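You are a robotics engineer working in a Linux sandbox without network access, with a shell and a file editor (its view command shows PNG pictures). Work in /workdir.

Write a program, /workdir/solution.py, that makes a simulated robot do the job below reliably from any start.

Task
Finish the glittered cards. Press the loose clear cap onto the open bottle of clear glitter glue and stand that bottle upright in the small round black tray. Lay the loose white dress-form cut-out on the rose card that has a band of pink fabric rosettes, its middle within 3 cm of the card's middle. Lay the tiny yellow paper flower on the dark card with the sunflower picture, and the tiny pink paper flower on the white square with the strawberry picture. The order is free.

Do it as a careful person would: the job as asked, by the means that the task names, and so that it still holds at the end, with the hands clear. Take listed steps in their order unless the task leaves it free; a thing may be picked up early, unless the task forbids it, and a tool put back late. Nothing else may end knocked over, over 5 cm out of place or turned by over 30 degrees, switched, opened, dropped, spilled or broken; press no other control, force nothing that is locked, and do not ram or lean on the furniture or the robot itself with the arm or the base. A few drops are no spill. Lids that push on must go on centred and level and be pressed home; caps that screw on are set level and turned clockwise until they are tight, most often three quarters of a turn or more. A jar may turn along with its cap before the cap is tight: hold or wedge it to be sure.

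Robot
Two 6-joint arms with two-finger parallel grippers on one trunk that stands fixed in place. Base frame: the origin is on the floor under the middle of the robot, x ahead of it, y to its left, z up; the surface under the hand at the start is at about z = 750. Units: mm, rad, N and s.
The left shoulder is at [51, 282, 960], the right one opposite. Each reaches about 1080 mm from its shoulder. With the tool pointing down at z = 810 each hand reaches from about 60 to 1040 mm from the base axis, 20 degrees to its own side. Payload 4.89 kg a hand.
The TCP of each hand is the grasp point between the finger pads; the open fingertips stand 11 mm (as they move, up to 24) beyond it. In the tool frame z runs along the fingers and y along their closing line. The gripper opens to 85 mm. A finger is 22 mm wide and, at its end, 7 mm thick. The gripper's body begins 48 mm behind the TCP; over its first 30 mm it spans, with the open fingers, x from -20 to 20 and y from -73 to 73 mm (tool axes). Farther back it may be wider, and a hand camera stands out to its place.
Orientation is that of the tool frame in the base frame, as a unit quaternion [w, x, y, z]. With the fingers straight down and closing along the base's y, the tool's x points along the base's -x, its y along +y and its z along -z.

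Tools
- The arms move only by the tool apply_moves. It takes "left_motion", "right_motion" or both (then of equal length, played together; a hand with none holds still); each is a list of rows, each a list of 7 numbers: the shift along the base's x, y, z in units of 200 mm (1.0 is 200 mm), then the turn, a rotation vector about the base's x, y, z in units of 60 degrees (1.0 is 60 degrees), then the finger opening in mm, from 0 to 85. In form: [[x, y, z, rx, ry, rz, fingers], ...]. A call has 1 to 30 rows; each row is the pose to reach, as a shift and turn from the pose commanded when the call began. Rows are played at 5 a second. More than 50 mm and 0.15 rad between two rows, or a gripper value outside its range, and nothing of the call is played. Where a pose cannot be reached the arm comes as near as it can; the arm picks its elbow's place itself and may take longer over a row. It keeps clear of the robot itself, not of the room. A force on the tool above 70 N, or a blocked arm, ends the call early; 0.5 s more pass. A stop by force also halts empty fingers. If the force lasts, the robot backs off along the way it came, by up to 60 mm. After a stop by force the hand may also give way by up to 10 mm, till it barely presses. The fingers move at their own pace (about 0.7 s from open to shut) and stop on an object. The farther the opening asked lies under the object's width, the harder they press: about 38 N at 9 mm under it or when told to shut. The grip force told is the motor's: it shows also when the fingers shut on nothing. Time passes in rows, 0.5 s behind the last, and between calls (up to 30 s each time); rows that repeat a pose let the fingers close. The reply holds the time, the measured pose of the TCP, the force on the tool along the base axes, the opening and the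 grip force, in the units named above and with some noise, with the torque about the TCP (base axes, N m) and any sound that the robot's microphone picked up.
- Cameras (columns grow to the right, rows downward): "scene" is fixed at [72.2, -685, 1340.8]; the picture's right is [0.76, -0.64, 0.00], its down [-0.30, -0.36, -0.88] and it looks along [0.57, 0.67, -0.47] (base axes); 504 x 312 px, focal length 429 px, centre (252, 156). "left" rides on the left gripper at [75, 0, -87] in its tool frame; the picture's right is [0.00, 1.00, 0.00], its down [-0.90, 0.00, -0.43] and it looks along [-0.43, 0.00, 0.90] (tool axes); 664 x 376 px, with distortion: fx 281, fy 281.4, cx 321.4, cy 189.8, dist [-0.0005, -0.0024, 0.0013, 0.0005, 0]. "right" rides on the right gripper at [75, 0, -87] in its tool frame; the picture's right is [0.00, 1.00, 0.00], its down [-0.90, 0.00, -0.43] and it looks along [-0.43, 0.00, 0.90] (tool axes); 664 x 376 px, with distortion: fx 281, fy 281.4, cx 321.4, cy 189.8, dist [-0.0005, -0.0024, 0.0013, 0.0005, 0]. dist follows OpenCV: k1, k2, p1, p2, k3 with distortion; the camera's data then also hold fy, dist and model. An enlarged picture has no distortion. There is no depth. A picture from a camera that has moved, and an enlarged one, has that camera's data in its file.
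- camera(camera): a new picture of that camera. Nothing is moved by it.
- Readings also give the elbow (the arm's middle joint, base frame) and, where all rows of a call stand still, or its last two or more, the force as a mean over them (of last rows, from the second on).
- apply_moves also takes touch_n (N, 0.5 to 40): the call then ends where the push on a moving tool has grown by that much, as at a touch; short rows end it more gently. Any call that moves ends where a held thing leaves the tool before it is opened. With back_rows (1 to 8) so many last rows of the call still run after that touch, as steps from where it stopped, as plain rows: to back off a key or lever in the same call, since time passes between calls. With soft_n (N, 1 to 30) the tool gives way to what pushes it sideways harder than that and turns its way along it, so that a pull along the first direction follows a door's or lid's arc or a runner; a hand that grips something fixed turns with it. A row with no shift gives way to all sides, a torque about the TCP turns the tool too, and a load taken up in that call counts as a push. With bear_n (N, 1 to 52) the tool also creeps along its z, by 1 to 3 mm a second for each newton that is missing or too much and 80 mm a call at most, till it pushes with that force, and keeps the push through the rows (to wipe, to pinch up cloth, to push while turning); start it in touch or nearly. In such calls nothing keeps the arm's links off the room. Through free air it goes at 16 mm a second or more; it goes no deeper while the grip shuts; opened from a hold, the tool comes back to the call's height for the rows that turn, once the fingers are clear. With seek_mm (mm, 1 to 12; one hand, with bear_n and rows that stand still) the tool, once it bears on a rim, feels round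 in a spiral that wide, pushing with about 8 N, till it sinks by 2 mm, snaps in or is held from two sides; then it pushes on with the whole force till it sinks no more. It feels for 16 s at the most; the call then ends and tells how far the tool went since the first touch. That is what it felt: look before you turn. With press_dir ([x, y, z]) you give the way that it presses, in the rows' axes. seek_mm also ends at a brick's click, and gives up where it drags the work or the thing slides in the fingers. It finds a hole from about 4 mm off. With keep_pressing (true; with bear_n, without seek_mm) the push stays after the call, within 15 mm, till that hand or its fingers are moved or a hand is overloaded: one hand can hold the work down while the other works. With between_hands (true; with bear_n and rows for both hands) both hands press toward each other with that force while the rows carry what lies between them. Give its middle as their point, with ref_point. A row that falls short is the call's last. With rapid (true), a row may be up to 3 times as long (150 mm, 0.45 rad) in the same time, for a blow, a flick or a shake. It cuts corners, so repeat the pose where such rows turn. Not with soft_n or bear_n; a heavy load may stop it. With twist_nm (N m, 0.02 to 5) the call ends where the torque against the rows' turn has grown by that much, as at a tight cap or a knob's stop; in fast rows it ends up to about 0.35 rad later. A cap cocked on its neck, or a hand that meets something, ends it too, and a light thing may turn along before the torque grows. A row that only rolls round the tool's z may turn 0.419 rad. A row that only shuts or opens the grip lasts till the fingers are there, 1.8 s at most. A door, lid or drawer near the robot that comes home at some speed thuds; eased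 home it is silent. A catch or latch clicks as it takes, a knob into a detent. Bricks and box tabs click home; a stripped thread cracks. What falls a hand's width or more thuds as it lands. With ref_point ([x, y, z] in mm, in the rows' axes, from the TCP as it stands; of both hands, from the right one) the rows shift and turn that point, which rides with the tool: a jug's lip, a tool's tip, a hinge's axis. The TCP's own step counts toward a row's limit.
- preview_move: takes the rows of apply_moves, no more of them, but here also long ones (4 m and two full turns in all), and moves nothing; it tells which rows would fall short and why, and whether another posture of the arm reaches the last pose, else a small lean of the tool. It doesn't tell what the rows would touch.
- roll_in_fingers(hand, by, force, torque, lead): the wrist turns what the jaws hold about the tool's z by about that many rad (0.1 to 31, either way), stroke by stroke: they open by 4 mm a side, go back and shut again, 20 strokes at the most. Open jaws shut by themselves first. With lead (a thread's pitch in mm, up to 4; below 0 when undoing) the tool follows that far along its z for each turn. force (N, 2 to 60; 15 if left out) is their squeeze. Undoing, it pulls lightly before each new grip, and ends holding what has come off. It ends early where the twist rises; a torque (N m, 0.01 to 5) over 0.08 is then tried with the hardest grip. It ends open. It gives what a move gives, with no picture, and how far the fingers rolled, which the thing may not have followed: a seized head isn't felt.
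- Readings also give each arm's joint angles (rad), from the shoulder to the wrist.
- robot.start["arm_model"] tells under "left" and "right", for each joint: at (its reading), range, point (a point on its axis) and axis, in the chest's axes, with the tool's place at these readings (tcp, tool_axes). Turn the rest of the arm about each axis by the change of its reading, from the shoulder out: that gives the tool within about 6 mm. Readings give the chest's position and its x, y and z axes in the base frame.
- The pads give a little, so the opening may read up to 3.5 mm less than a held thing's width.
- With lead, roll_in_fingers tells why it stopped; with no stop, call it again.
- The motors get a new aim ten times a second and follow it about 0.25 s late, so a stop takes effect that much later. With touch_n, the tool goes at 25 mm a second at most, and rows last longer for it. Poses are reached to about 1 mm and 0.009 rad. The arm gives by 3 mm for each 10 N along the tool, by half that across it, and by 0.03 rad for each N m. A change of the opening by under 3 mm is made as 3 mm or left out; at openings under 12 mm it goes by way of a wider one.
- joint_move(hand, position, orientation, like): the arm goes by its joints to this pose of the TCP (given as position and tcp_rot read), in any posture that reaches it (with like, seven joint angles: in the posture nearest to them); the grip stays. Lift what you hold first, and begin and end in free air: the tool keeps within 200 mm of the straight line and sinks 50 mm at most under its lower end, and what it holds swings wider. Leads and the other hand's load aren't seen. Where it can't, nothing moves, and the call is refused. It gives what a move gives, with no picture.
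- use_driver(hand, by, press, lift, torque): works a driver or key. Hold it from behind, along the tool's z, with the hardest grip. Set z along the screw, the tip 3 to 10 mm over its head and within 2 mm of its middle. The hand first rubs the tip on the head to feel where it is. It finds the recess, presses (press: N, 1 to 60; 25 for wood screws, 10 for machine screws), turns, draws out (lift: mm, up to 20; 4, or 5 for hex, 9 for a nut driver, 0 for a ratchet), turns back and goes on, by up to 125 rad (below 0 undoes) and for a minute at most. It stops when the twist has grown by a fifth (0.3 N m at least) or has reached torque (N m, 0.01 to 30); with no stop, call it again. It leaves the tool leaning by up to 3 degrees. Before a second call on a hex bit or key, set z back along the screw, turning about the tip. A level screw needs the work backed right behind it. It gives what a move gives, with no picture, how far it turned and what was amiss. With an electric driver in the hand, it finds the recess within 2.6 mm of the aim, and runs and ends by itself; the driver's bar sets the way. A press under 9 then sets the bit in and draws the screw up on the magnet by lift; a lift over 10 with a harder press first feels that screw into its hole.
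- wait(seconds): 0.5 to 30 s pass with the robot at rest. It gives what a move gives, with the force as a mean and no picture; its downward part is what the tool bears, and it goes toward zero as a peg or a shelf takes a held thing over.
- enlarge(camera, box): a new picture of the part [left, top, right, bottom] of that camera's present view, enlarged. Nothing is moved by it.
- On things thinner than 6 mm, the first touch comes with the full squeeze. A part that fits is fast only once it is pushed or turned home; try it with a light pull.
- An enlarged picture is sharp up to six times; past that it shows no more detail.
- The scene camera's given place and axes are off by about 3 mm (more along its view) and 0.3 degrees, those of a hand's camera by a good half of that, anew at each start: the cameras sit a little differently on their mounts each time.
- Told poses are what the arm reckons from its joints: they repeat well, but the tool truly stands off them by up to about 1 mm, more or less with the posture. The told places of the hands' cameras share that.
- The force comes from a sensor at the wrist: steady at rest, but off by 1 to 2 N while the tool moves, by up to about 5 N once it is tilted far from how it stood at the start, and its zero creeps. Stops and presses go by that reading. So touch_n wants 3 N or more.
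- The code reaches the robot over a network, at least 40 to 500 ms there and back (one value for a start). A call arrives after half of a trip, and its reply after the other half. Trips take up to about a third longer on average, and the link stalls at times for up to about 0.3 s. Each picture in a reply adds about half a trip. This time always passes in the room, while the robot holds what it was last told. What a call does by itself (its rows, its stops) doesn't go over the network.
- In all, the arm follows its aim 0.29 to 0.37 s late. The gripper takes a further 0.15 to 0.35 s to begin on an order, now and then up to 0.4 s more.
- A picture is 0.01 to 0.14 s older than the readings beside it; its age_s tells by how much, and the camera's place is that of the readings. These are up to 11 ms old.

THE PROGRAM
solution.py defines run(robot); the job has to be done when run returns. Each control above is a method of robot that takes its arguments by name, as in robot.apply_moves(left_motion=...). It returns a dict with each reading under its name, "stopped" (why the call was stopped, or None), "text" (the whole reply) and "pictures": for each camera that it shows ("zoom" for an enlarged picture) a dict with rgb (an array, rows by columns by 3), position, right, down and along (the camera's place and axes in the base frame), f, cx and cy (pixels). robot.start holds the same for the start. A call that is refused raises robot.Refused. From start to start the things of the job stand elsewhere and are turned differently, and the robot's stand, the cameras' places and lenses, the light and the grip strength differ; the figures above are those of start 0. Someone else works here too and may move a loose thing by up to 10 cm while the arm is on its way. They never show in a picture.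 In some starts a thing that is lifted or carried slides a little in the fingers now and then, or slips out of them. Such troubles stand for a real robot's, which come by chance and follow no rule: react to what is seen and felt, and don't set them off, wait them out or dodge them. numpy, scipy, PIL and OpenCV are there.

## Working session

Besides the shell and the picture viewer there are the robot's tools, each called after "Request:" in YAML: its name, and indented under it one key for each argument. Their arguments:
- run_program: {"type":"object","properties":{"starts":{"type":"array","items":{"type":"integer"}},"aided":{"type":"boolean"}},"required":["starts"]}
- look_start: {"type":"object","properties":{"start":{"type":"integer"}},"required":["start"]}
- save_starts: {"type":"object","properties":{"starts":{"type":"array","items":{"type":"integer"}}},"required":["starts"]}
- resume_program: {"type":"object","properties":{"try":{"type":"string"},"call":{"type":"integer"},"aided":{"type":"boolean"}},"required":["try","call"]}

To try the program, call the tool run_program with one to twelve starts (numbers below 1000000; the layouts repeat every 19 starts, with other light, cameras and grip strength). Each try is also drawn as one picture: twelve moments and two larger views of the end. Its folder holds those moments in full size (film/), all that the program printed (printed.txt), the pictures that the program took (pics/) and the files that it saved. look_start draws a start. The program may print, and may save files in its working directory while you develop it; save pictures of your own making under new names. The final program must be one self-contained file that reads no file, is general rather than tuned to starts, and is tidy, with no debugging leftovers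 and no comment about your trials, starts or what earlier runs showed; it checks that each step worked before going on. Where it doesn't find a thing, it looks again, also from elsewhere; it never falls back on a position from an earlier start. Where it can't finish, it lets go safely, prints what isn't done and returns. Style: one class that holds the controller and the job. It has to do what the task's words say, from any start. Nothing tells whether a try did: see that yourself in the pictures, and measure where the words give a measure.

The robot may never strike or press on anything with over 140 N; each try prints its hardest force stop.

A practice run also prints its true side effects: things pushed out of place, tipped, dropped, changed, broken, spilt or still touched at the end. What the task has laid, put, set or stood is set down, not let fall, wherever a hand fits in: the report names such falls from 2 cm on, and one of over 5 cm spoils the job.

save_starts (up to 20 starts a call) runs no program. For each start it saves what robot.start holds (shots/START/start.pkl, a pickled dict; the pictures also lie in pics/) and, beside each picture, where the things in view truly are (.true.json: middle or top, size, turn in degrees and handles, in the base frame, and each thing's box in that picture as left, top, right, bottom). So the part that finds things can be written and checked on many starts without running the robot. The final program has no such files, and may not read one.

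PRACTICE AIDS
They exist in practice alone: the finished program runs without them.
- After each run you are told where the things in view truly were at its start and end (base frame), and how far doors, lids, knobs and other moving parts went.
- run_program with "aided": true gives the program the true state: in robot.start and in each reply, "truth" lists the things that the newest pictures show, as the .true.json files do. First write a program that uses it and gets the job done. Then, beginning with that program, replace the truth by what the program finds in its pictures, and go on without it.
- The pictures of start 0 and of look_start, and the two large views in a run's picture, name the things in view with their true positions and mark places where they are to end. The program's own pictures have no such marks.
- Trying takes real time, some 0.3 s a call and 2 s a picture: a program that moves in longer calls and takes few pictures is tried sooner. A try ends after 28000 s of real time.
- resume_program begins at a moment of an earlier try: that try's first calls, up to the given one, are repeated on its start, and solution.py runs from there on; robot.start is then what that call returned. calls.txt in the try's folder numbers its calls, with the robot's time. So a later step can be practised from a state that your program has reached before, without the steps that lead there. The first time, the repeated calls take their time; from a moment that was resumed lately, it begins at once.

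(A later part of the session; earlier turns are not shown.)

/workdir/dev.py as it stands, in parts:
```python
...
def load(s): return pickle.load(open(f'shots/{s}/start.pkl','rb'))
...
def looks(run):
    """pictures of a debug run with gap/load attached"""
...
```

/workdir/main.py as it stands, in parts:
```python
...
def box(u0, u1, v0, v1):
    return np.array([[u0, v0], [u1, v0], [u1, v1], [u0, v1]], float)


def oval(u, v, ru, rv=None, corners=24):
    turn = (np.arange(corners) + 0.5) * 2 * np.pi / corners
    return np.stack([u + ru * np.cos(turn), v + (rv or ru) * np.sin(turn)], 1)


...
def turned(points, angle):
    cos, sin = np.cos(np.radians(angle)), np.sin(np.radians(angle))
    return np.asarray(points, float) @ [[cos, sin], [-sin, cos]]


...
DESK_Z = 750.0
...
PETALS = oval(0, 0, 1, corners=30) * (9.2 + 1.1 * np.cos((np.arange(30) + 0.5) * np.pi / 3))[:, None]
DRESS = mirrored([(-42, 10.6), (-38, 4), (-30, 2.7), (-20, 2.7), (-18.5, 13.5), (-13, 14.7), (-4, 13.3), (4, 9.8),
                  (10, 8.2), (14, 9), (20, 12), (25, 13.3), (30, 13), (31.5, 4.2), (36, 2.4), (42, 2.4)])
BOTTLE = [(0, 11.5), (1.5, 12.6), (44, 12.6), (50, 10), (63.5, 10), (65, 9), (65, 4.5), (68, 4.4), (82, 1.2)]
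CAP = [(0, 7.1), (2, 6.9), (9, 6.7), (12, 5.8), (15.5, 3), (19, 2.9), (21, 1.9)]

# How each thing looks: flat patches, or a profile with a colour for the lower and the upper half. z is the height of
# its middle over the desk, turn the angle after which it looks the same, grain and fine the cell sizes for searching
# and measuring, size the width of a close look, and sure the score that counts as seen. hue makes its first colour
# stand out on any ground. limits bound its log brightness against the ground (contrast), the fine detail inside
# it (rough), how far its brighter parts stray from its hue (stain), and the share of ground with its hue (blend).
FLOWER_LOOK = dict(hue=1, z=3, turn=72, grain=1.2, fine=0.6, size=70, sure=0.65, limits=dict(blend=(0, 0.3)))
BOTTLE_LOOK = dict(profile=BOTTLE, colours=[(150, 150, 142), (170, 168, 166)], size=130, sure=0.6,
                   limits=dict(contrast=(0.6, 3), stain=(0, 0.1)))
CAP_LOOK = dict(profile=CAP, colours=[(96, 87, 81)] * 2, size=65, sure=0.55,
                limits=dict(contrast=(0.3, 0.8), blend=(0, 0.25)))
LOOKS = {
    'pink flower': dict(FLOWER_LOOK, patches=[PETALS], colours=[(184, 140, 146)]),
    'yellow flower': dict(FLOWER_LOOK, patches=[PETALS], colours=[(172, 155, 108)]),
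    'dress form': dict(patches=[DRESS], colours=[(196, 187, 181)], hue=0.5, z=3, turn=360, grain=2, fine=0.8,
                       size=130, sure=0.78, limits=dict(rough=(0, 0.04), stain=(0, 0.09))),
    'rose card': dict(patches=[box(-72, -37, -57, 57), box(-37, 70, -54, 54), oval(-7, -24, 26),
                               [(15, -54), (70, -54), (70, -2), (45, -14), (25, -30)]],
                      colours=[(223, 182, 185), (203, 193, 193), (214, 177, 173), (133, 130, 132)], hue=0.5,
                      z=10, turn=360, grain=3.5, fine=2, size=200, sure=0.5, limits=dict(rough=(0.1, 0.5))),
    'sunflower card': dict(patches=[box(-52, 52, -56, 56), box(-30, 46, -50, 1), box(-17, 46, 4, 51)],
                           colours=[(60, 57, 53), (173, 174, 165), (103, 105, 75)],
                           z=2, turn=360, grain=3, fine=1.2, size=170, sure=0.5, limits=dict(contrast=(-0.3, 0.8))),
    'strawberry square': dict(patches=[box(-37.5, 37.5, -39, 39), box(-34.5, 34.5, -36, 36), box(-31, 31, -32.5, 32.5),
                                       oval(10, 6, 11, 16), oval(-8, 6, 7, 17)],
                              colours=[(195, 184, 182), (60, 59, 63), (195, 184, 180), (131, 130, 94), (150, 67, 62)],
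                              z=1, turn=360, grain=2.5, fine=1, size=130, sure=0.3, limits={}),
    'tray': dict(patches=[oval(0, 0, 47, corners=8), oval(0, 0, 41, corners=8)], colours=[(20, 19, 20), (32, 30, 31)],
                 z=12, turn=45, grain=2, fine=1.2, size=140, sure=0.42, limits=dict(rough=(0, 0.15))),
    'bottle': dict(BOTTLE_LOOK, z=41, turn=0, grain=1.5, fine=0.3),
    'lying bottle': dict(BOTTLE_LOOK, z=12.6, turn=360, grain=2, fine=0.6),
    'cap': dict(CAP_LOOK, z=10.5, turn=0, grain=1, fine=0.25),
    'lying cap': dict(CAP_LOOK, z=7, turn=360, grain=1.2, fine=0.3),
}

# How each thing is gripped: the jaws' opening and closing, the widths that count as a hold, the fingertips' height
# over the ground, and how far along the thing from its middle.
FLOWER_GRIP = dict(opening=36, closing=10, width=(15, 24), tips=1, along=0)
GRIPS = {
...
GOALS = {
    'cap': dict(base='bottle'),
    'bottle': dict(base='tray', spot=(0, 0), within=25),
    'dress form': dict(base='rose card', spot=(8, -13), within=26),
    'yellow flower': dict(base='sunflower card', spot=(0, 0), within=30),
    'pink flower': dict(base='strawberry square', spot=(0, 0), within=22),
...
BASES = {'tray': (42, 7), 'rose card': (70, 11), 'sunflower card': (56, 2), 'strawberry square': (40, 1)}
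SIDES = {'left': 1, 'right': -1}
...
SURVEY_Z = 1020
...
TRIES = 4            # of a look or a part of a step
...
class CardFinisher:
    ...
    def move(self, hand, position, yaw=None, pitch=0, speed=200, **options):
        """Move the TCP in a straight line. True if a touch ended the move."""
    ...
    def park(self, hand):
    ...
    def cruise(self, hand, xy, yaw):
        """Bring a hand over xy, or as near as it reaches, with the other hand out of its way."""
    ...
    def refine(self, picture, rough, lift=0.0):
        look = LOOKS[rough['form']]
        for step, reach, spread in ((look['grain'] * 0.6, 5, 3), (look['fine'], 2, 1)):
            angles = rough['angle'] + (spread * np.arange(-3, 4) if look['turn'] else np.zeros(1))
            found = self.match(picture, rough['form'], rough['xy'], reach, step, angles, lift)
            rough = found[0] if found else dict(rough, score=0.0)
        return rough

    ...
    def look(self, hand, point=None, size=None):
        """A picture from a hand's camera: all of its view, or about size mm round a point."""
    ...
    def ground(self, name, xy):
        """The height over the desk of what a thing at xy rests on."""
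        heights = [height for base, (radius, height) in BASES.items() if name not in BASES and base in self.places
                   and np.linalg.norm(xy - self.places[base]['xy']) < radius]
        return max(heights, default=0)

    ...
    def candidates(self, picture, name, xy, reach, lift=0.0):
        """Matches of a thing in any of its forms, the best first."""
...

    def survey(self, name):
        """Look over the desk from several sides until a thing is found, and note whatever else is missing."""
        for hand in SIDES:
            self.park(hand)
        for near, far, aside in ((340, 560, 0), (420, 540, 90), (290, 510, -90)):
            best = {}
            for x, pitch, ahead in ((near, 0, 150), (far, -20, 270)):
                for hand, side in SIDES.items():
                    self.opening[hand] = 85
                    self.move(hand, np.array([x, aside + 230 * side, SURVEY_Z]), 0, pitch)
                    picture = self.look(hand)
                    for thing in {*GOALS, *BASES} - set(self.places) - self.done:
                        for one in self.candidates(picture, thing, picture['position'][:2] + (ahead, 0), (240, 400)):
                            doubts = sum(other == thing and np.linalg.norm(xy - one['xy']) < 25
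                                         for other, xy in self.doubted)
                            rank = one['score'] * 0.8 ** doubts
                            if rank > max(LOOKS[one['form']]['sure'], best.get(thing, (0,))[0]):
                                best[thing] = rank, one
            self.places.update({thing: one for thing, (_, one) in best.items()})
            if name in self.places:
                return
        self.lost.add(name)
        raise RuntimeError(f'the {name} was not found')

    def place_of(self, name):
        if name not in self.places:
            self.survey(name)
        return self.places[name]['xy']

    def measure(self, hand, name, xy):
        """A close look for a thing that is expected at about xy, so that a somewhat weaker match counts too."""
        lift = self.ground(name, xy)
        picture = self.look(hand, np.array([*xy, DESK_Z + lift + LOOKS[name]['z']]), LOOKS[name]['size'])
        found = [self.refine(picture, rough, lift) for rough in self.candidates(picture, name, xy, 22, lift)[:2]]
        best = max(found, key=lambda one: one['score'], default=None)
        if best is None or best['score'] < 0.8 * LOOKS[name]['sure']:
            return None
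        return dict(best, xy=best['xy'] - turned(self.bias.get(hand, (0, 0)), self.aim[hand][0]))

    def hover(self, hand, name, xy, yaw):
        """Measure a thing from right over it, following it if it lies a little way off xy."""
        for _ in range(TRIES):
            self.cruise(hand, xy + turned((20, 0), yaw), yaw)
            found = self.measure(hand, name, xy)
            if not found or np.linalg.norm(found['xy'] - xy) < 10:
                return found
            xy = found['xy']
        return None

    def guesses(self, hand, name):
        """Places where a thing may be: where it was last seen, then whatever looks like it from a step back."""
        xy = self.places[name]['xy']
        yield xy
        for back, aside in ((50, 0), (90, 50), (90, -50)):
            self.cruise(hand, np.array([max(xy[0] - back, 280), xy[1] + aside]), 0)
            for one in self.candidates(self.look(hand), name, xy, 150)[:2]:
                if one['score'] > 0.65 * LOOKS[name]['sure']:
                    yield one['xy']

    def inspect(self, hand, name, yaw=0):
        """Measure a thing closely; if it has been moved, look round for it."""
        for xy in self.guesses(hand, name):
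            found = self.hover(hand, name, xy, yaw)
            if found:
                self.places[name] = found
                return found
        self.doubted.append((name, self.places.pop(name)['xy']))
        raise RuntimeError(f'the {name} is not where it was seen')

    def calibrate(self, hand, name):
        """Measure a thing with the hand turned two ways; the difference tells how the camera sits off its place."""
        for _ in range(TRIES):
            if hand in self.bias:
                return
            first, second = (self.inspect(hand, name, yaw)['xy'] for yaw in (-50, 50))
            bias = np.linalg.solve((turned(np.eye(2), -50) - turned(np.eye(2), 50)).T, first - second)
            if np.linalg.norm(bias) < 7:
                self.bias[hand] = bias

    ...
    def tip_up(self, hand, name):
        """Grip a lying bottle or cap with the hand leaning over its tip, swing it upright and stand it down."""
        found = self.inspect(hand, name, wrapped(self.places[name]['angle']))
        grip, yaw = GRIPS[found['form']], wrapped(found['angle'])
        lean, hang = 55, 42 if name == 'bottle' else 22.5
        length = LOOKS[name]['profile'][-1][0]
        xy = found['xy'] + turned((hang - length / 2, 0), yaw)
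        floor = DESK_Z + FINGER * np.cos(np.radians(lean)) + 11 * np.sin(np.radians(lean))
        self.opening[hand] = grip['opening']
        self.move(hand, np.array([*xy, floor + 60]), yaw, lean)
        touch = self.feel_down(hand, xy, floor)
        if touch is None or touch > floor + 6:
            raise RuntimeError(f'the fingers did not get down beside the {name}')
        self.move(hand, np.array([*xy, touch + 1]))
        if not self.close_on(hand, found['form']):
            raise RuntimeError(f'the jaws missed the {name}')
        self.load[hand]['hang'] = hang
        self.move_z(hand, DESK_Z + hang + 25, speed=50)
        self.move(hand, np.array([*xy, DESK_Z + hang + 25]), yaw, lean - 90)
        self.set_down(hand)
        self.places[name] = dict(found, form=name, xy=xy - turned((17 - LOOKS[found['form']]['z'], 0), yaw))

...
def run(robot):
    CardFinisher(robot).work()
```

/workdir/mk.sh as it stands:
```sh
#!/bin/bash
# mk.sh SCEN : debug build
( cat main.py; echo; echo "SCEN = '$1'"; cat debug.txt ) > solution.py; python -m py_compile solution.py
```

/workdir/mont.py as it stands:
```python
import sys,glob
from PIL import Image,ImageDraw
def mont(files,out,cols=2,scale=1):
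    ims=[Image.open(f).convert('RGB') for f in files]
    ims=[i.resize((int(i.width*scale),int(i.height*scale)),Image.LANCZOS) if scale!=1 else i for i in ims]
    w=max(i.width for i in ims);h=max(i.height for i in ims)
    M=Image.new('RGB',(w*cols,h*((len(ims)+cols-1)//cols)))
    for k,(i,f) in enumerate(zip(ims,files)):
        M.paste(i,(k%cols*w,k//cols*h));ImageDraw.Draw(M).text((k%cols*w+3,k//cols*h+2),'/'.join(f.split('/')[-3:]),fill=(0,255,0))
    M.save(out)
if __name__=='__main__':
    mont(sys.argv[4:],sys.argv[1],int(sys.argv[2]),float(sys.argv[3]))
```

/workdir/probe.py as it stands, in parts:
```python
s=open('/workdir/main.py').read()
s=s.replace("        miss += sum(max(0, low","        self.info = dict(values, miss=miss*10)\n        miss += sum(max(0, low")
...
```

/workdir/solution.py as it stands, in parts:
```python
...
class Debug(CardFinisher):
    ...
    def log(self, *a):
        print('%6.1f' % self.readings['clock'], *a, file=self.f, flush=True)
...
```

Request:
run_program:
  starts: [0,1,3]
  aided: true

```text
start 0: the program ran to its end; ended at 398 s after 210 calls; force stops 0; side effects: none; picture: runs/009_start0/film.png
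truly, at the start (base frame, mm): glitter glue bottle middle [467.0, -156.0, 791.0], turned -171.0 degrees; paint tray top [884.0, 167.0, 757.0], turned -90.0 degrees; chipboard dress form middle [538.0, 80.0, 752.0], turned -90.0 degrees; rose card middle [825.0, 28.0, 758.0], turned -74.0 degrees; paper flower middle [580.0, -20.0, 753.0], turned -90.0 degrees; sunflower card middle [758.0, -99.0, 751.0], turned -92.0 degrees; paper flower middle [480.0, -20.0, 753.0], turned -90.0 degrees; strawberry card topper middle [876.0, -184.0, 750.0], turned -100.0 degrees; paper pad middle [664.0, 246.0, 752.0], turned -110.0 degrees; card kit pack middle [712.0, 271.0, 756.0], turned -110.0 degrees; punch lever middle [718.0, 425.0, 806.0], turned to -0.0 degrees (shut 0.0, open 20.0); cream rosette middle [786.0, 273.0, 767.0]; blush rosette middle [822.0, 240.0, 786.0]; old card front middle [705.0, -415.0, 750.0], turned -94.0 degrees; chiffon rosette middle [608.0, -331.0, 755.0]; punch ram middle [715.0, 425.0, 786.0], slid to -0.0 (shut 0.0, open 16.0)
truly, at the end (base frame, mm): glitter glue bottle middle [884.0, 167.0, 798.0], turned -171.0 degrees; paint tray top [884.0, 167.0, 757.0], turned -90.0 degrees; chipboard dress form middle [538.0, 80.0, 752.0], turned -90.0 degrees; rose card middle [825.0, 28.0, 758.0], turned -74.0 degrees; paper flower middle [580.0, -20.0, 753.0], turned -90.0 degrees; sunflower card middle [758.0, -99.0, 751.0], turned -92.0 degrees; strawberry card topper middle [876.0, -184.0, 750.0], turned -100.0 degrees; glitter glue cap middle [884.0, 167.0, 832.0], turned -142.0 degrees; paint tray middle [884.0, 167.0, 761.0], turned -90.0 degrees; control key middle [943.0, 124.0, 770.0], slid to -0.0 (shut 0.0, open 3.0); glitter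 pot lid middle [887.0, 238.0, 771.0], turned -90.0 degrees; fn key middle [943.0, 99.0, 770.0], slid to -0.0 (shut 0.0, open 3.0); shift key middle [963.0, 115.0, 770.0], slid to -0.0 (shut 0.0, open 3.0); silver glitter pot middle [887.0, 238.0, 761.0], turned -90.0 degrees; powder jar lid middle [828.0, 230.0, 776.0], turned -90.0 degrees; scale on key middle [914.0, 90.0, 760.0], slid to -0.0 (shut 0.0, open 1.0)
truly, parts that move: punch lever turns from 0 (shut) to 20 (open) degrees: -0 at the start, -0 to -0 on the way, -0 at the end; punch ram slides from 0 (shut) to 16 (open) mm: -0 at the start, -0 to -0 on the way, -0 at the end; control key slides from 0 (shut) to 3 (open) mm: -0 at the start, -0 to -0 on the way, -0 at the end; shift key slides from 0 (shut) to 3 (open) mm: -0 at the start, -0 to -0 on the way, -0 at the end; fn key slides from 0 (shut) to 3 (open) mm: -0 at the start, -0 to -0 on the way, -0 at the end; caps lock key slides from 0 (shut) to 3 (open) mm: -0 at the start, -0 to -0 on the way, -0 at the end; scale on key slides from 0 (shut) to 1 (open) mm: -0 at the start, -0 to -0 on the way, -0 at the end
Setback: the cap slipped out of the fingers.
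Setback: the cap is not where it was seen.
Setback: the cap has fallen over.

start 1: the program ran to its end; ended at 266 s after 135 calls; force stops 0; side effects: none; picture: runs/009_start1/film.png
truly, at the start (base frame, mm): glitter glue bottle middle [356.0, -245.0, 791.0], turned -5.0 degrees; paint tray top [784.0, 267.0, 757.0], turned -90.0 degrees; chipboard dress form middle [438.0, 180.0, 752.0], turned -90.0 degrees; paper flower middle [480.0, 80.0, 753.0], turned -90.0 degrees; sunflower card middle [658.0, 1.0, 751.0], turned -92.0 degrees; paper flower middle [380.0, 80.0, 753.0], turned -90.0 degrees; strawberry card topper middle [776.0, -84.0, 750.0], turned -100.0 degrees; chiffon rosette middle [508.0, -231.0, 755.0]; blush rosette middle [722.0, 340.0, 786.0]; chiffon rosette middle [516.0, -170.0, 755.0]; left trim rosette middle [661.0, 149.0, 760.0]; paper pad middle [564.0, 346.0, 752.0], turned -110.0 degrees; powder jar lid middle [728.0, 330.0, 776.0], turned -90.0 degrees; chipboard tag middle [710.0, 276.0, 756.0], turned -90.0 degrees; card kit pack middle [612.0, 371.0, 756.0], turned -110.0 degrees; chipboard ring middle [725.0, 263.0, 756.0], turned -90.0 degrees
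truly, at the end (base frame, mm): glitter glue bottle middle [782.0, 268.0, 798.0], turned -4.0 degrees; paint tray top [784.0, 267.0, 757.0], turned -90.0 degrees; chipboard dress form middle [438.0, 180.0, 752.0], turned -90.0 degrees; rose card middle [726.0, 128.0, 758.0], turned -74.0 degrees; paper flower middle [480.0, 80.0, 753.0], turned -90.0 degrees; sunflower card middle [658.0, 1.0, 751.0], turned -92.0 degrees; paper flower middle [380.0, 80.0, 753.0], turned -90.0 degrees; strawberry card topper middle [776.0, -84.0, 750.0], turned -100.0 degrees; glitter glue cap middle [782.0, 268.0, 832.0], turned -23.0 degrees; paint tray middle [784.0, 267.0, 761.0], turned -90.0 degrees; control key middle [843.0, 224.0, 770.0], slid to -0.0 (shut 0.0, open 3.0); glitter pot lid middle [787.0, 338.0, 771.0], turned -90.0 degrees; shift key middle [863.0, 215.0, 770.0], slid to -0.0 (shut 0.0, open 3.0); fn key middle [843.0, 199.0, 770.0], slid to -0.0 (shut 0.0, open 3.0); silver glitter pot middle [787.0, 338.0, 761.0], turned -90.0 degrees; caps lock key middle [882.0, 220.0, 770.0], slid to -0.0 (shut 0.0, open 3.0)
truly, parts that move: punch lever turns from 0 (shut) to 20 (open) degrees: -0 at the start, -0 to -0 on the way, -0 at the end; punch ram slides from 0 (shut) to 16 (open) mm: -0 at the start, -0 to -0 on the way, -0 at the end; control key slides from 0 (shut) to 3 (open) mm: -0 at the start, -0 to -0 on the way, -0 at the end; shift key slides from 0 (shut) to 3 (open) mm: -0 at the start, -0 to -0 on the way, -0 at the end; fn key slides from 0 (shut) to 3 (open) mm: -0 at the start, -0 to -0 on the way, -0 at the end; caps lock key slides from 0 (shut) to 3 (open) mm: -0 at the start, -0 to -0 on the way, -0 at the end; scale on key slides from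 0 (shut) to 1 (open) mm: -0 at the start, -0 to -0 on the way, -0 at the end; front flap turns from 0 (shut) to 175 (open) degrees: -0 at the start, -0 to -0 on the way, -0 at the end
Setback: the cap slipped out of the fingers.
Setback: the cap has fallen over.

start 3: the program ran to its end; ended at 581 s after 338 calls; force stops 0; side effects: none; picture: runs/009_start3/film.png
truly, at the start (base frame, mm): glitter glue bottle middle [467.0, -186.0, 791.0], turned -174.0 degrees; paint tray top [784.0, 167.0, 757.0], turned -90.0 degrees; chipboard dress form middle [438.0, 80.0, 752.0], turned -90.0 degrees; rose card middle [725.0, 28.0, 758.0], turned -74.0 degrees; paper flower middle [480.0, -20.0, 753.0], turned -90.0 degrees; sunflower card middle [658.0, -99.0, 751.0], turned -92.0 degrees; paper flower middle [380.0, -20.0, 753.0], turned -90.0 degrees; strawberry card topper middle [776.0, -184.0, 750.0], turned -100.0 degrees; glitter glue cap middle [800.0, -385.0, 826.0], turned -102.0 degrees; old card front middle [605.0, -415.0, 750.0], turned -94.0 degrees; glitter glue cap middle [788.0, -325.0, 826.0], turned -102.0 degrees; paper pad middle [564.0, 246.0, 752.0], turned -110.0 degrees; chiffon rosette middle [508.0, -331.0, 755.0]; coloured pencil middle [678.0, -321.0, 753.0], turned -168.0 degrees; card kit pack middle [612.0, 271.0, 756.0], turned -110.0 degrees; blush rosette middle [722.0, 240.0, 786.0]
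truly, at the end (base frame, mm): glitter glue bottle middle [784.0, 166.0, 798.0], turned -173.0 degrees; paint tray top [784.0, 167.0, 757.0], turned -90.0 degrees; chipboard dress form middle [438.0, 80.0, 752.0], turned -90.0 degrees; rose card middle [725.0, 28.0, 758.0], turned -74.0 degrees; paper flower middle [480.0, -20.0, 753.0], turned -90.0 degrees; sunflower card middle [658.0, -99.0, 751.0], turned -92.0 degrees; paper flower middle [380.0, -20.0, 753.0], turned -90.0 degrees; strawberry card topper middle [776.0, -185.0, 750.0], turned -100.0 degrees; paint tray middle [784.0, 167.0, 761.0], turned -90.0 degrees; control key middle [843.0, 124.0, 770.0], slid to -0.0 (shut 0.0, open 3.0); glitter pot lid middle [787.0, 238.0, 771.0], turned -90.0 degrees; fn key middle [843.0, 99.0, 770.0], slid to -0.0 (shut 0.0, open 3.0); shift key middle [863.0, 115.0, 770.0], slid to -0.0 (shut 0.0, open 3.0); silver glitter pot middle [787.0, 238.0, 761.0], turned -90.0 degrees; powder jar lid middle [728.0, 230.0, 776.0], turned -90.0 degrees; scale on key middle [814.0, 90.0, 760.0], slid to -0.0 (shut 0.0, open 1.0)
truly, parts that move: punch lever turns from 0 (shut) to 20 (open) degrees: -0 at the start, -0 to -0 on the way, -0 at the end; punch ram slides from 0 (shut) to 16 (open) mm: -0 at the start, -0 to -0 on the way, -0 at the end; left arrow key slides from 0 (shut) to 3 (open) mm: -0 at the start, -0 to -0 on the way, -0 at the end; down arrow key slides from 0 (shut) to 3 (open) mm: -0 at the start, -0 to -0 on the way, -0 at the end; right ctrl key slides from 0 (shut) to 3 (open) mm: -0 at the start, -0 to -0 on the way, -0 at the end; menu key slides from 0 (shut) to 3 (open) mm: -0 at the start, -0 to -0 on the way, -0 at the end; front flap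 turns from 0 (shut) to 175 (open) degrees: -0 at the start, -0 to -0 on the way, -0 at the end; heat tool switch slides from 0 (shut) to 8 (open) mm: 0 at the start, 0 to 0 on the way, 0 at the end
Setback: the cap slipped out of the fingers.
Setback: the cap has fallen over.
Setback: the cap is not where it was seen.
Setback: the cap is not where it was seen.
Setback: the jaws missed the cap.
Setback: the jaws missed the cap.
Setback: the cap is not where it was seen.
Setback: the cap is not where it was seen.
Setback: the cap is not where it was seen.
Setback: the cap is not where it was seen.
```

```bash
cd /workdir; cat > show.sh <<'EOF'
#!/bin/bash
# show.sh RUN FROM TO : compact log between times
awk -v a=$2 -v b=$3 '$1>=a && $1<=b' runs/$1/log.txt | grep -v "refine" | sed 's/stopped in row.*/STOP/; s/{.touch_n.: \([0-9]*\)}/t\1/; s/F \[[^]]*\] //' | cut -c1-${4:-150}
EOF
chmod +x show.sh; t=$(grep HARNESS runs/009_start3/log.txt | awk '{print $1}'); ./show.sh 009_start3 $t 330 | grep -v "^ *[0-9.]* [lr] [0-9]*  \[.*875\|1019\|1020" | head -130
```

```text
  78.9 r 4  [490.7, -184.4, 874.9] [0.0, 0.0] gap 13.7 23.9  
  78.9    TRUE r glue cap [490, -184, 860] -90.0 4
  78.9 HARNESS cap
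  80.0 r 1  [498.7, -213.8, 874.9] [0.0, 0.0] gap 13.7 23.9  
  80.0    TRUE r glue cap [498, -213, 860] -90.0 4
  81.7 r 3  [498.6, -213.6, 874.8] [0.0, 0.0] gap 29.5 0.1  ['heard: thud']
  81.7    TRUE r glue cap [515, -120, 755] -50.0 95
  81.7 TROUBLE RuntimeError('the cap slipped out of the fingers')
  81.7 BIAS {'right': array([ 2.34973312, -2.15392203])}
  84.3 r 9  [513.4, -228.0, 874.6] [0.0, 0.0] gap 85.2 0.0  
  84.3 look 8 right 65 85.2 None
  84.3    MEASURE cap [499.0, -214.0] -> None
  87.4 look 9 right  85.2 None
  90.8 look 10 right 65 85.2 None
  90.8    MEASURE cap [649.0, -151.0] -> lying cap [649.8, -138.6] 92 0.44
  92.2 r 1  [664.0, -152.9, 874.9] [-45.0, 0.0] gap 85.2 0.1  
  92.2 look 11 right 65 85.2 None
  92.2    MEASURE cap [650.0, -139.0] -> None
  94.3 r 4  [526.8, -146.1, 874.3] [-45.0, 0.0] gap 85.2 0.0  
  94.3 look 12 right 65 85.2 None
  94.3    MEASURE cap [513.0, -132.0] -> lying cap [515.7, -119.7] 49 0.84
  95.8 look 13 right 65 85.2 None
  95.8    MEASURE cap [516.0, -120.0] -> lying cap [515.8, -119.2] 49 0.85
  95.8 TROUBLE RuntimeError('the cap has fallen over')
  98.8 look 14 right 65 85.2 None
  98.8    MEASURE cap [516.0, -119.0] -> lying cap [515.2, -120.1] 50 0.82
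 102.3 look 15 right  85.2 None
 102.3 SPOT [540.  52.]
 107.0 r 10  [527.6, -104.8, 874.2] [0.0, 0.0] gap 85.2 0.0  
 107.0 look 16 right 65 85.2 None
 107.0    MEASURE cap [515.0, -120.0] -> lying cap [514.9, -120.2] 48 0.78
 113.7 r 20 t3 [512.1, -124.2, 782.0] [48.0, 0.0] gap 30.4 0.0  
 116.1 r 15 t3 [511.5, -123.9, 773.5] [48.0, 0.0] gap 30.4 0.1 STOP
 117.1 r 1  [511.5, -123.6, 774.5] [48.0, -0.0] gap 30.4 0.1  
 119.1 r 3  [511.6, -123.7, 774.6] [48.0, -0.0] gap 13.9 23.9  
 119.1    TRUE r glue cap [515, -118, 757] -44.0 97
 122.1    TRUE r glue cap [514, -119, 857] -45.0 97
 124.8 r 9  [535.5, 52.6, 874.7] [48.0, -0.0] gap 13.9 23.4  
 124.8    TRUE r glue cap [542, 54, 857] -93.0 97
 129.6 r 20 t3 [535.4, 52.2, 782.8] [0.0, 0.0] gap 13.9 24.0  
 129.6    TRUE r glue cap [542, 53, 765] -93.0 97
 131.9 r 21 t3 [535.2, 52.4, 774.4] [0.0, 0.0] gap 13.9 24.3 STOP
 131.9    TRUE r glue cap [541, 54, 757] -93.0 98
 133.8 r 3  [535.2, 52.4, 774.4] [0.0, 1.0] gap 25.9 0.0  
 133.8    TRUE r glue cap [540, 52, 755] -93.0 95
 135.1 r 3  [535.3, 52.2, 794.2] [0.0, 1.0] gap 25.9 0.0  
 138.4 r 3  [430.0, 52.1, 874.6] [0.0, 1.0] gap 25.6 0.1  
 142.8 r 18  [280.4, -619.7, 980.3] [0.0, 0.0] gap 25.6 0.0  
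 147.8 l 8  [560.5, 51.5, 874.7] [0.0, 0.0] gap 85.2 0.0  
 147.8 look 17 left 65 85.2 None
 147.8    MEASURE cap [540.0, 52.0] -> None
 149.4 look 18 left  85.2 None
 151.9 look 19 left 65 85.2 None
 151.9    MEASURE cap [557.0, 189.0] -> None
 154.2 l 5  [426.3, 80.8, 874.9] [0.0, 0.0] gap 85.2 0.0  
 154.2 look 20 left 65 85.2 None
 154.2    MEASURE cap [407.0, 81.0] -> None
 155.7 look 21 left  85.2 None
 158.3 look 22 left 65 85.2 None
 158.3    MEASURE cap [568.0, 189.0] -> None
 160.3 l 4  [556.3, 52.5, 874.2] [0.0, 0.0] gap 85.2 0.0  
 160.3 look 23 left 65 85.2 None
 160.3    MEASURE cap [536.0, 52.0] -> None
 162.1 look 24 left  85.2 None
 164.2 l 3  [427.6, 80.0, 874.7] [0.0, 0.0] gap 85.2 0.0  
 164.2 look 25 left 65 85.2 None
 164.2    MEASURE cap [407.0, 80.0] -> None
 165.7 look 26 left 65 85.2 None
 165.7    MEASURE cap [404.0, 73.0] -> None
 165.7 TROUBLE RuntimeError('the cap is not where it was seen')
 167.2 l 1  [429.2, 72.8, 874.5] [0.0, 0.0] gap 85.2 0.1  
 171.0 l 15  [280.2, 620.4, 980.5] [0.0, 0.0] gap 85.2 0.0  
 173.8 look 27 left  85.2 None
 178.7 look 28 right  85.2 None
 182.9 look 29 left  85.2 None
 186.9 look 30 right  85.2 None
 186.9 SURVEY cap ['yellow flower [479.4, -21.5] 54 0.97', 'bottle [470.1, -185.1] 0 0.81', 'pink flower [379.8, -21.5] 54 0.95', 'dress form [436.6, 
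 192.2 l 13  [280.0, 619.8, 980.6] [0.0, -20.0] gap 85.2 0.0  
 198.0    TRUE per flower [843, -498, 753] -90.0 0
 198.0 look 31 right 65 85.2 None
 198.0    MEASURE cap [797.0, -626.0] -> None
 200.4 look 32 right  85.2 None
 203.3 r 2  [816.8, -636.5, 874.6] [0.0, 0.0] gap 85.2 0.0  
 203.3 look 33 right 65 85.2 None
 203.3    MEASURE cap [798.0, -636.0] -> None
 205.4 r 4  [920.8, -700.8, 874.7] [0.0, 0.0] gap 85.2 0.1  
 205.4 look 34 right 65 85.2 None
 205.4    MEASURE cap [947.0, -716.0] -> None
 208.2 r 7  [706.1, -575.6, 874.7] [0.0, 0.0] gap 85.2 0.1  
 208.2 look 35 right  85.2 None
 210.6 r 4  [815.9, -631.7, 876.0] [0.0, 0.0] gap 85.2 0.0  
 210.6 look 36 right 65 85.2 None
 210.6    MEASURE cap [795.0, -632.0] -> None
 211.9 r 1  [813.9, -631.8, 874.9] [0.0, 0.0] gap 85.2 0.0  
 211.9 look 37 right 65 85.2 None
 211.9    MEASURE cap [794.0, -632.0] -> None
 213.7 r 3  [705.6, -675.0, 874.7] [0.0, 0.0] gap 85.2 0.2  
 213.7 look 38 right  85.2 None
 216.1 r 3  [811.6, -635.4, 874.9] [0.0, 0.0] gap 85.2 0.1  
 216.1 look 39 right 65 85.2 None
 216.1    MEASURE cap [791.0, -635.0] -> None
 216.1 TROUBLE RuntimeError('the cap is not where it was seen')
 221.2 r 5  [280.1, -620.0, 980.0] [0.0, 0.0] gap 85.2 0.0  
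 224.1 look 40 left  85.2 None
 229.3 look 41 right  85.2 None
 233.5 look 42 left  85.2 None
 237.6 look 43 right  85.2 None
 237.6 SURVEY cap ['yellow flower [479.4, -21.5] 54 0.97', 'bottle [470.1, -185.1] 0 0.81', 'pink flower [379.8, -21.5] 54 0.95', 'dress form [436.6, 
 243.2 l 13  [279.4, 620.0, 980.2] [0.0, -20.0] gap 85.2 0.1  
 248.0 look 44 right 65 85.2 None
 248.0    MEASURE cap [754.0, -167.0] -> lying cap [759.6, -154.5] -3 0.52
 249.4 look 45 right 65 85.2 None
 249.4    MEASURE cap [760.0, -155.0] -> None
 251.3 r 2  [703.9, -167.1, 874.8] [0.0, 0.0] gap 85.2 0.0  
 251.3 look 46 right  85.2 None
 253.1 r 3  [688.0, -81.7, 874.8] [0.0, 0.0] gap 85.2 0.0  
 253.1 look 47 right 65 85.2 None
 253.1    MEASURE cap [668.0, -83.0] -> None
 255.2 look 48 right 65 85.2 None
 255.2    MEASURE cap [785.0, -164.0] -> None
 257.3 r 4  [664.0, -117.1, 874.6] [0.0, 0.0] gap 85.2 0.1  
 257.3 look 49 right  85.2 None
 259.7 look 50 right 65 85.2 None
 259.7    MEASURE cap [785.0, -162.0] -> None
 261.2 r 1  [778.4, -157.3, 874.7] [0.0, 0.0] gap 85.2 0.1  
 261.2 look 51 right 65 85.2 None
 261.2    MEASURE cap [759.0, -157.0] -> lying cap [760.0, -154.0] -3 0.51
 264.3 r 9  [450.1, -119.9, 874.7] [0.0, 0.0] gap 85.2 0.1  
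 265.9 look 52 right  85.2 None
 265.9 SPOT [436. 160.]
```

```bash
cd /workdir; cat > vw.py <<'EOF'
# vw.py cols scale run:n run:n ...
import sys,subprocess
from dev import *
C={}
fs=[]
for a in sys.argv[3:]:
    r,ns=a.split(':')
    if r not in C: C[r]={p['n']:p['file'] for p in looks(r)}
    fs+=[C[r][int(n)] for n in ns.split(',')]
subprocess.run(['python','mont.py','/tmp/a.png',sys.argv[1],sys.argv[2]]+fs)
EOF
python vw.py 3 0.65 009_start3:7,13,16,17,18,23,10,44,31; for r in 009_start0 009_start1; do echo $r; grep "MEASURE cap\|TRUE.*r glue cap\|SPOT\|TROUBLE" runs/$r/log.txt | cut -c1-110 | awk '$1>75' | head -48; done
```

```text
009_start0
  76.8    MEASURE cap [509.0, -173.0] -> None
  81.9 TROUBLE RuntimeError('the cap is not where it was seen')
 109.0    MEASURE cap [335.0, -266.0] -> lying cap [337.7, -270.0] 107 0.76
 112.7 SPOT [380. -36.]
 117.9    MEASURE cap [338.0, -270.0] -> lying cap [337.9, -269.7] 106 0.82
 130.0    TRUE r glue cap [337, -270, 755] -156.0 95
 131.6    TRUE r glue cap [337, -270, 790] -155.0 96
 134.7    TRUE r glue cap [380, -36, 790] -170.0 96
 136.7    TRUE r glue cap [381, -36, 764] -170.0 96
 139.0    TRUE r glue cap [381, -36, 755] -171.0 96
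 140.8    TRUE r glue cap [380, -36, 755] -172.0 95
 148.1    MEASURE cap [380.0, -36.0] -> lying cap [380.6, -36.1] 92 0.76
 151.1 SPOT [380. -36.]
 157.6    MEASURE cap [381.0, -36.0] -> lying cap [381.0, -37.3] 89 0.70
 169.4    TRUE r glue cap [380, -35, 756] -164.0 96
 171.0    TRUE r glue cap [379, -36, 791] -164.0 96
 175.1    TRUE r glue cap [381, -35, 791] 107.0 96
 177.1    TRUE r glue cap [381, -35, 764] 107.0 96
 179.4    TRUE r glue cap [381, -35, 756] 107.0 96
 181.1    TRUE r glue cap [381, -36, 755] 102.0 95
 185.2    MEASURE cap [380.0, -36.0] -> lying cap [380.1, -36.2] 2 0.78
 188.2 SPOT [380. -36.]
 190.9    MEASURE cap [380.0, -36.0] -> lying cap [380.4, -36.1] 2 0.77
 203.4    TRUE r glue cap [381, -36, 780] 102.0 96
 207.6    TRUE r glue cap [410, -35, 788] 32.0 5
 209.2    TRUE r glue cap [411, -35, 770] 32.0 5
 210.8    TRUE r glue cap [411, -35, 766] 32.0 5
 212.6    TRUE r glue cap [392, -35, 755] 101.0 95
 217.7    MEASURE cap [382.0, -36.0] -> lying cap [391.6, -35.7] 182 0.77
 217.7 TROUBLE RuntimeError('the cap has fallen over')
 218.9    MEASURE cap [392.0, -36.0] -> lying cap [391.9, -35.7] 182 0.76
 221.7 SPOT [392. -36.]
 224.5    MEASURE cap [392.0, -36.0] -> lying cap [391.8, -35.1] 182 0.76
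 236.4    TRUE r glue cap [390, -34, 757] 95.0 97
 238.0    TRUE r glue cap [390, -34, 792] 95.0 97
 242.0    TRUE r glue cap [391, -38, 792] -177.0 97
 243.9    TRUE r glue cap [391, -38, 765] -177.0 97
 246.2    TRUE r glue cap [391, -38, 757] -177.0 97
 248.0    TRUE r glue cap [393, -37, 755] -176.0 95
 255.3    MEASURE cap [392.0, -36.0] -> lying cap [392.6, -37.6] 265 0.75
 258.1 SPOT [392. -36.]
 263.9    MEASURE cap [393.0, -38.0] -> lying cap [393.5, -36.2] 266 0.69
 275.9    TRUE r glue cap [394, -39, 757] -163.0 96
 277.4    TRUE r glue cap [394, -39, 792] -163.0 96
 281.8    TRUE r glue cap [395, -36, 791] -69.0 96
 283.8    TRUE r glue cap [394, -36, 765] -70.0 96
 286.1    TRUE r glue cap [394, -35, 756] -68.0 97
 287.9    TRUE r glue cap [394, -37, 755] -76.0 95
009_start1
  75.4    TRUE r glue cap [391, -219, 860] -90.0 5
  77.1    TRUE r glue cap [390, -86, 755] 143.0 95
  77.1 TROUBLE RuntimeError('the cap slipped out of the fingers')
  79.0    MEASURE cap [391.0, -220.0] -> None
  84.0    MEASURE cap [388.0, -88.0] -> lying cap [390.1, -85.8] 240 0.75
  84.0 TROUBLE RuntimeError('the cap has fallen over')
  86.3    MEASURE cap [390.0, -86.0] -> lying cap [390.6, -86.0] 242 0.71
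  89.1 SPOT [392. -88.]
  94.0    MEASURE cap [391.0, -86.0] -> lying cap [390.0, -86.1] 241 0.79
 105.9    TRUE r glue cap [391, -88, 757] 148.0 96
 107.5    TRUE r glue cap [391, -88, 792] 147.0 97
 109.4    TRUE r glue cap [393, -89, 791] 176.0 97
 111.3    TRUE r glue cap [394, -89, 765] 176.0 97
 113.6    TRUE r glue cap [393, -89, 756] 176.0 97
 115.4    TRUE r glue cap [392, -88, 755] 176.0 95
 122.5    MEASURE cap [392.0, -88.0] -> lying cap [392.5, -87.7] 274 0.77
 125.4 SPOT [392. -88.]
 131.1    MEASURE cap [392.0, -88.0] -> lying cap [392.8, -87.4] 275 0.77
 142.9    TRUE r glue cap [393, -89, 756] -179.0 96
 144.6    TRUE r glue cap [393, -89, 791] -179.0 96
 148.5    TRUE r glue cap [395, -87, 792] -93.0 96
 150.4    TRUE r glue cap [394, -87, 764] -93.0 96
 152.6    TRUE r glue cap [395, -87, 756] -93.0 96
 154.3    TRUE r glue cap [394, -88, 755] -94.0 95
 158.3    MEASURE cap [392.0, -88.0] -> lying cap [394.5, -87.0] 5 0.81
 161.1 SPOT [396. -88.]
 163.7    MEASURE cap [394.0, -87.0] -> lying cap [394.1, -86.8] 5 0.80
 175.3    TRUE r glue cap [394, -87, 755] -95.0 95
 176.6    TRUE r glue cap [395, -87, 779] -95.0 95
 180.8    TRUE r glue cap [424, -84, 787] -25.0 6
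 182.3    TRUE r glue cap [425, -84, 770] -25.0 6
 184.0    TRUE r glue cap [425, -85, 765] -26.0 5
 185.7    TRUE r glue cap [425, -85, 760] -26.0 0
 190.8    MEASURE cap [396.0, -87.0] -> cap [425.3, -83.9] 0 0.81
 192.0    MEASURE cap [425.0, -84.0] -> cap [425.4, -83.9] 0 0.80
 204.0    TRUE r glue cap [425, -83, 762] -24.0 5
 205.7    TRUE r glue cap [424, -83, 860] -24.0 5
 208.1    TRUE r glue cap [376, -245, 860] -24.0 5
 209.2    TRUE r glue cap [356, -244, 860] -24.0 5
 210.3    TRUE r glue cap [356, -244, 851] -24.0 5
 215.1    TRUE lue bottle [356, -244, 791] -5.0 0; r glue cap [356, -243, 827] -24.0 5
 217.4    TRUE lue bottle [356, -244, 791] -4.0 1; r glue cap [357, -243, 825] -23.0 2
 218.8    TRUE lue bottle [355, -244, 791] -4.0 0; r glue cap [355, -244, 826] -23.0 2
 220.5    TRUE lue bottle [355, -245, 791] -4.0 0; r glue cap [355, -245, 826] -23.0 0
 244.0    TRUE r glue cap [355, -244, 826] -23.0 0
 245.5    TRUE lue bottle [355, -244, 826] -4.0 0; r glue cap [354, -244, 861] -23.0 0
 252.2    TRUE lue bottle [732, 207, 826] -4.0 0; r glue cap [732, 207, 860] -23.0 0
 253.8    TRUE lue bottle [781, 268, 827] -3.0 0; r glue cap [781, 268, 861] -22.0 0
```

View /tmp/a.png

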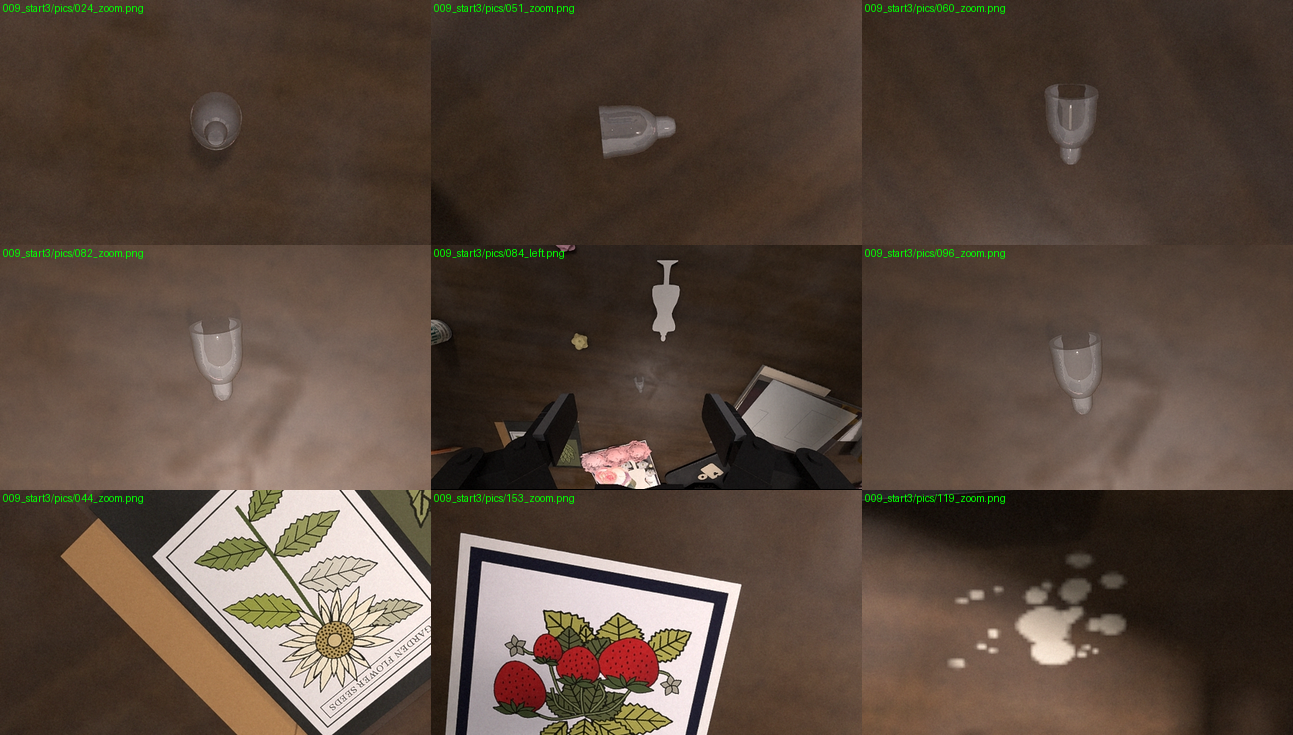

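```bash
cd /workdir; cat > rp.py <<'EOF'
s=open('/workdir/main.py').read()
def rep(a,b,n=1):
    global s
    assert s.count(a)==n,(s.count(a),a)
    s=s.replace(a,b)
def between(a,b,new):
    global s
    i=s.index(a);j=s.index(b,i);s=s[:i]+new+s[j:]
def done(): open('/workdir/main.py','w').write(s)
EOF
python - <<'EOF'
from rp import *
between("# How each thing looks","# How each thing is gripped",'''# How each thing looks: flat patches, or a profile with a colour for the lower and the upper half. z is the height of
# its middle over the desk, turn the angle after which it looks the same, grain and fine the cell sizes for searching
# and measuring, and size the width of a close look. far and close are the scores that count as seen, from afar and in
# a close look. hue makes its first colour stand out on any ground. limits bound its log brightness against the ground
# (contrast), the detail inside it (rough), how far its brighter parts stray from its hue (stain), and the share of
# ground that has its hue (blend).
FLOWER_LOOK = dict(patches=[PETALS], hue=1, z=3, turn=72, grain=1.2, fine=0.6, size=70, far=0.65, close=0.58,
                   limits=dict(blend=(0, 0.3)))
BOTTLE_LOOK = dict(profile=BOTTLE, colours=[(150, 150, 142), (170, 168, 166)], size=130, far=0.6, close=0.55,
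                   limits=dict(contrast=(0.6, 3), stain=(0, 0.1)))
CAP_LOOK = dict(profile=CAP, colours=[(96, 87, 81)] * 2, size=65, far=0.55,
                limits=dict(contrast=(0.3, 0.8), blend=(0, 0.25)))
LOOKS = {
    'pink flower': dict(FLOWER_LOOK, colours=[(184, 140, 146)]),
    'yellow flower': dict(FLOWER_LOOK, colours=[(172, 155, 108)]),
    'dress form': dict(patches=[DRESS], colours=[(196, 187, 181)], hue=0.5, z=3, turn=360, grain=2, fine=0.8,
                       size=130, far=0.78, close=0.63, limits=dict(rough=(0, 0.04), stain=(0, 0.09))),
    'rose card': dict(patches=[box(-72, -37, -57, 57), box(-37, 70, -54, 54), oval(-7, -24, 26),
                               [(15, -54), (70, -54), (70, -2), (45, -14), (25, -30)]],
                      colours=[(223, 182, 185), (203, 193, 193), (214, 177, 173), (133, 130, 132)], hue=0.5, z=10,
                      turn=360, grain=3.5, fine=2, size=200, far=0.5, close=0.4, limits=dict(rough=(0.1, 0.5))),
    'sunflower card': dict(patches=[box(-52, 52, -56, 56), box(-30, 46, -50, 1), box(-17, 46, 4, 51)],
                           colours=[(60, 57, 53), (173, 174, 165), (103, 105, 75)], z=2, turn=360, grain=3, fine=1.2,
                           size=170, far=0.5, close=0.45, limits=dict(contrast=(-0.3, 0.8))),
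    'strawberry square': dict(patches=[box(-37.5, 37.5, -39, 39), box(-34.5, 34.5, -36, 36), box(-31, 31, -32.5, 32.5),
                                       oval(10, 6, 11, 16), oval(-8, 6, 7, 17)],
                              colours=[(195, 184, 182), (60, 59, 63), (195, 184, 180), (131, 130, 94), (150, 67, 62)],
                              z=1, turn=360, grain=2.5, fine=1, size=130, far=0.3, close=0.23, limits={}),
    'tray': dict(patches=[oval(0, 0, 47, corners=8), oval(0, 0, 41, corners=8)], colours=[(20, 19, 20), (32, 30, 31)],
                 z=12, turn=45, grain=2, fine=1.2, size=140, far=0.42, close=0.38, limits=dict(rough=(0, 0.15))),
    'bottle': dict(BOTTLE_LOOK, z=41, turn=0, grain=1.5, fine=0.3),
    'lying bottle': dict(BOTTLE_LOOK, z=12.6, turn=360, grain=2, fine=0.6),
    'cap': dict(CAP_LOOK, z=10.5, turn=0, grain=1, fine=0.25, close=0.44),
    'lying cap': dict(CAP_LOOK, z=7, turn=360, grain=1.2, fine=0.3, close=0.6),
}

''')
between("    def survey(","    def place_of(",'''    def credit(self, name, found):
        """A match's score, less where a close look has failed before, and none far from where the thing was lost."""
        misses = [place for other, place in self.doubted if other == name]
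        measured = [place for place in misses if 'measured' in place]
        if measured and np.linalg.norm(found['xy'] - measured[-1]['xy']) > 350:
            return 0.0
        return found['score'] * 0.8 ** sum(np.linalg.norm(found['xy'] - place['xy']) < 25 for place in misses)

    def survey(self, name):
        """Look over the desk from several sides until a thing is found, and note whatever else is missing."""
        for hand in SIDES:
            self.park(hand)
        for near, far, aside in ((340, 560, 0), (420, 540, 90), (290, 510, -90)):
            best = {}
            for x, pitch, ahead in ((near, 0, 150), (far, -20, 270)):
                for hand, side in SIDES.items():
                    self.opening[hand] = 85
                    self.move(hand, np.array([x, aside + 230 * side, SURVEY_Z]), 0, pitch)
                    picture = self.look(hand)
                    for thing in {*GOALS, *BASES} - set(self.places) - self.done:
                        for one in self.candidates(picture, thing, picture['position'][:2] + (ahead, 0), (240, 400)):
                            credit = self.credit(thing, one)
                            if credit > max(LOOKS[one['form']]['far'], best.get(thing, (0,))[0]):
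                                best[thing] = credit, one
            self.places.update({thing: one for thing, (_, one) in best.items()})
            if name in self.places:
                return
        self.lost.add(name)
        raise RuntimeError(f'the {name} was not found')

''')
between("    def measure(","    def calibrate(",'''    def measure(self, hand, name, xy):
        """A close look for a thing that is expected at about xy."""
        lift = self.ground(name, xy)
        picture = self.look(hand, np.array([*xy, DESK_Z + lift + LOOKS[name]['z']]), LOOKS[name]['size'])
        found = [self.refine(picture, rough, lift) for rough in self.candidates(picture, name, xy, 22, lift)[:2]]
        best = max(found, key=lambda one: one['score'], default=None)
        if best is None or best['score'] < LOOKS[best['form']]['close']:
            return None
        return dict(best, xy=best['xy'] - turned(self.bias.get(hand, (0, 0)), self.aim[hand][0]), measured=True)

    def hover(self, hand, name, xy, yaw, aside):
        """Measure a thing from close over it, following it if it lies a little way off xy."""
        for _ in range(TRIES):
            self.cruise(hand, xy + turned((20, aside), yaw), yaw)
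            found = self.measure(hand, name, xy)
            if not found or np.linalg.norm(found['xy'] - xy) < 10:
                return found
            xy = found['xy']
        return None

    def guesses(self, hand, name):
        """Where a thing may be, each with a side to look from, since glare hides it from some: first where it was
        last seen, then whatever resembles it from a step back."""
        xy = self.places[name]['xy']
        yield xy, 0
        for back, aside in ((50, 0), (90, 55), (90, -55)):
            self.cruise(hand, np.array([max(xy[0] - back, 280), xy[1] + aside]), 0)
            for one in self.candidates(self.look(hand), name, xy, 150)[:2]:
                if one['score'] > 0.7 * LOOKS[name]['far']:
                    yield one['xy'], aside
            if aside:
                yield xy, aside

    def inspect(self, hand, name, yaw=0):
        """Measure a thing closely; if it has been moved, look round for it."""
        for xy, aside in self.guesses(hand, name):
            found = self.hover(hand, name, xy, yaw, aside)
            if found:
                self.places[name] = found
                return found
        self.doubted.append((name, self.places.pop(name)))
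        raise RuntimeError(f'the {name} is not where it was seen')

''')
rep("lean, hang = 55, 42 if name == 'bottle' else 22.5","lean, hang = 60, 42 if name == 'bottle' else 26.5")
rep("xy=xy - turned((17 - LOOKS[found['form']]['z'], 0), yaw))","xy=xy + turned((touch - DESK_Z - LOOKS[found['form']]['z'], 0), yaw))")
done()
EOF
grep -n "sure" main.py; ./mk.sh bottle,cap,short; python -c "
import pickle,numpy as np
s=pickle.load(open('shots/0/start.pkl','rb'));print(s['arm_model']['right']['range'])"
```

```text
244:        """Pixels of points in space. The lenses' distortion is under a pixel where things are measured."""
438:        measured = [place for place in misses if 'measured' in place]
439:        if measured and np.linalg.norm(found['xy'] - measured[-1]['xy']) > 350:
470:    def measure(self, hand, name, xy):
478:        return dict(best, xy=best['xy'] - turned(self.bias.get(hand, (0, 0)), self.aim[hand][0]), measured=True)
481:        """Measure a thing from close over it, following it if it lies a little way off xy."""
484:            found = self.measure(hand, name, xy)
504:        """Measure a thing closely; if it has been moved, look round for it."""
514:        """Measure a thing with the hand turned two ways; the difference tells how the camera sits off its place."""
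755:            seen = self.measure(hand, goal['base'], base['xy'])
[[-2.96706, 2.96706], [-1.65806, 1.95477], [0.0, 0.0], [0.03491, 2.86234], [-1.15192, 4.76475], [-2.96706, 2.96706], [-3.05433, 3.05433]]
```

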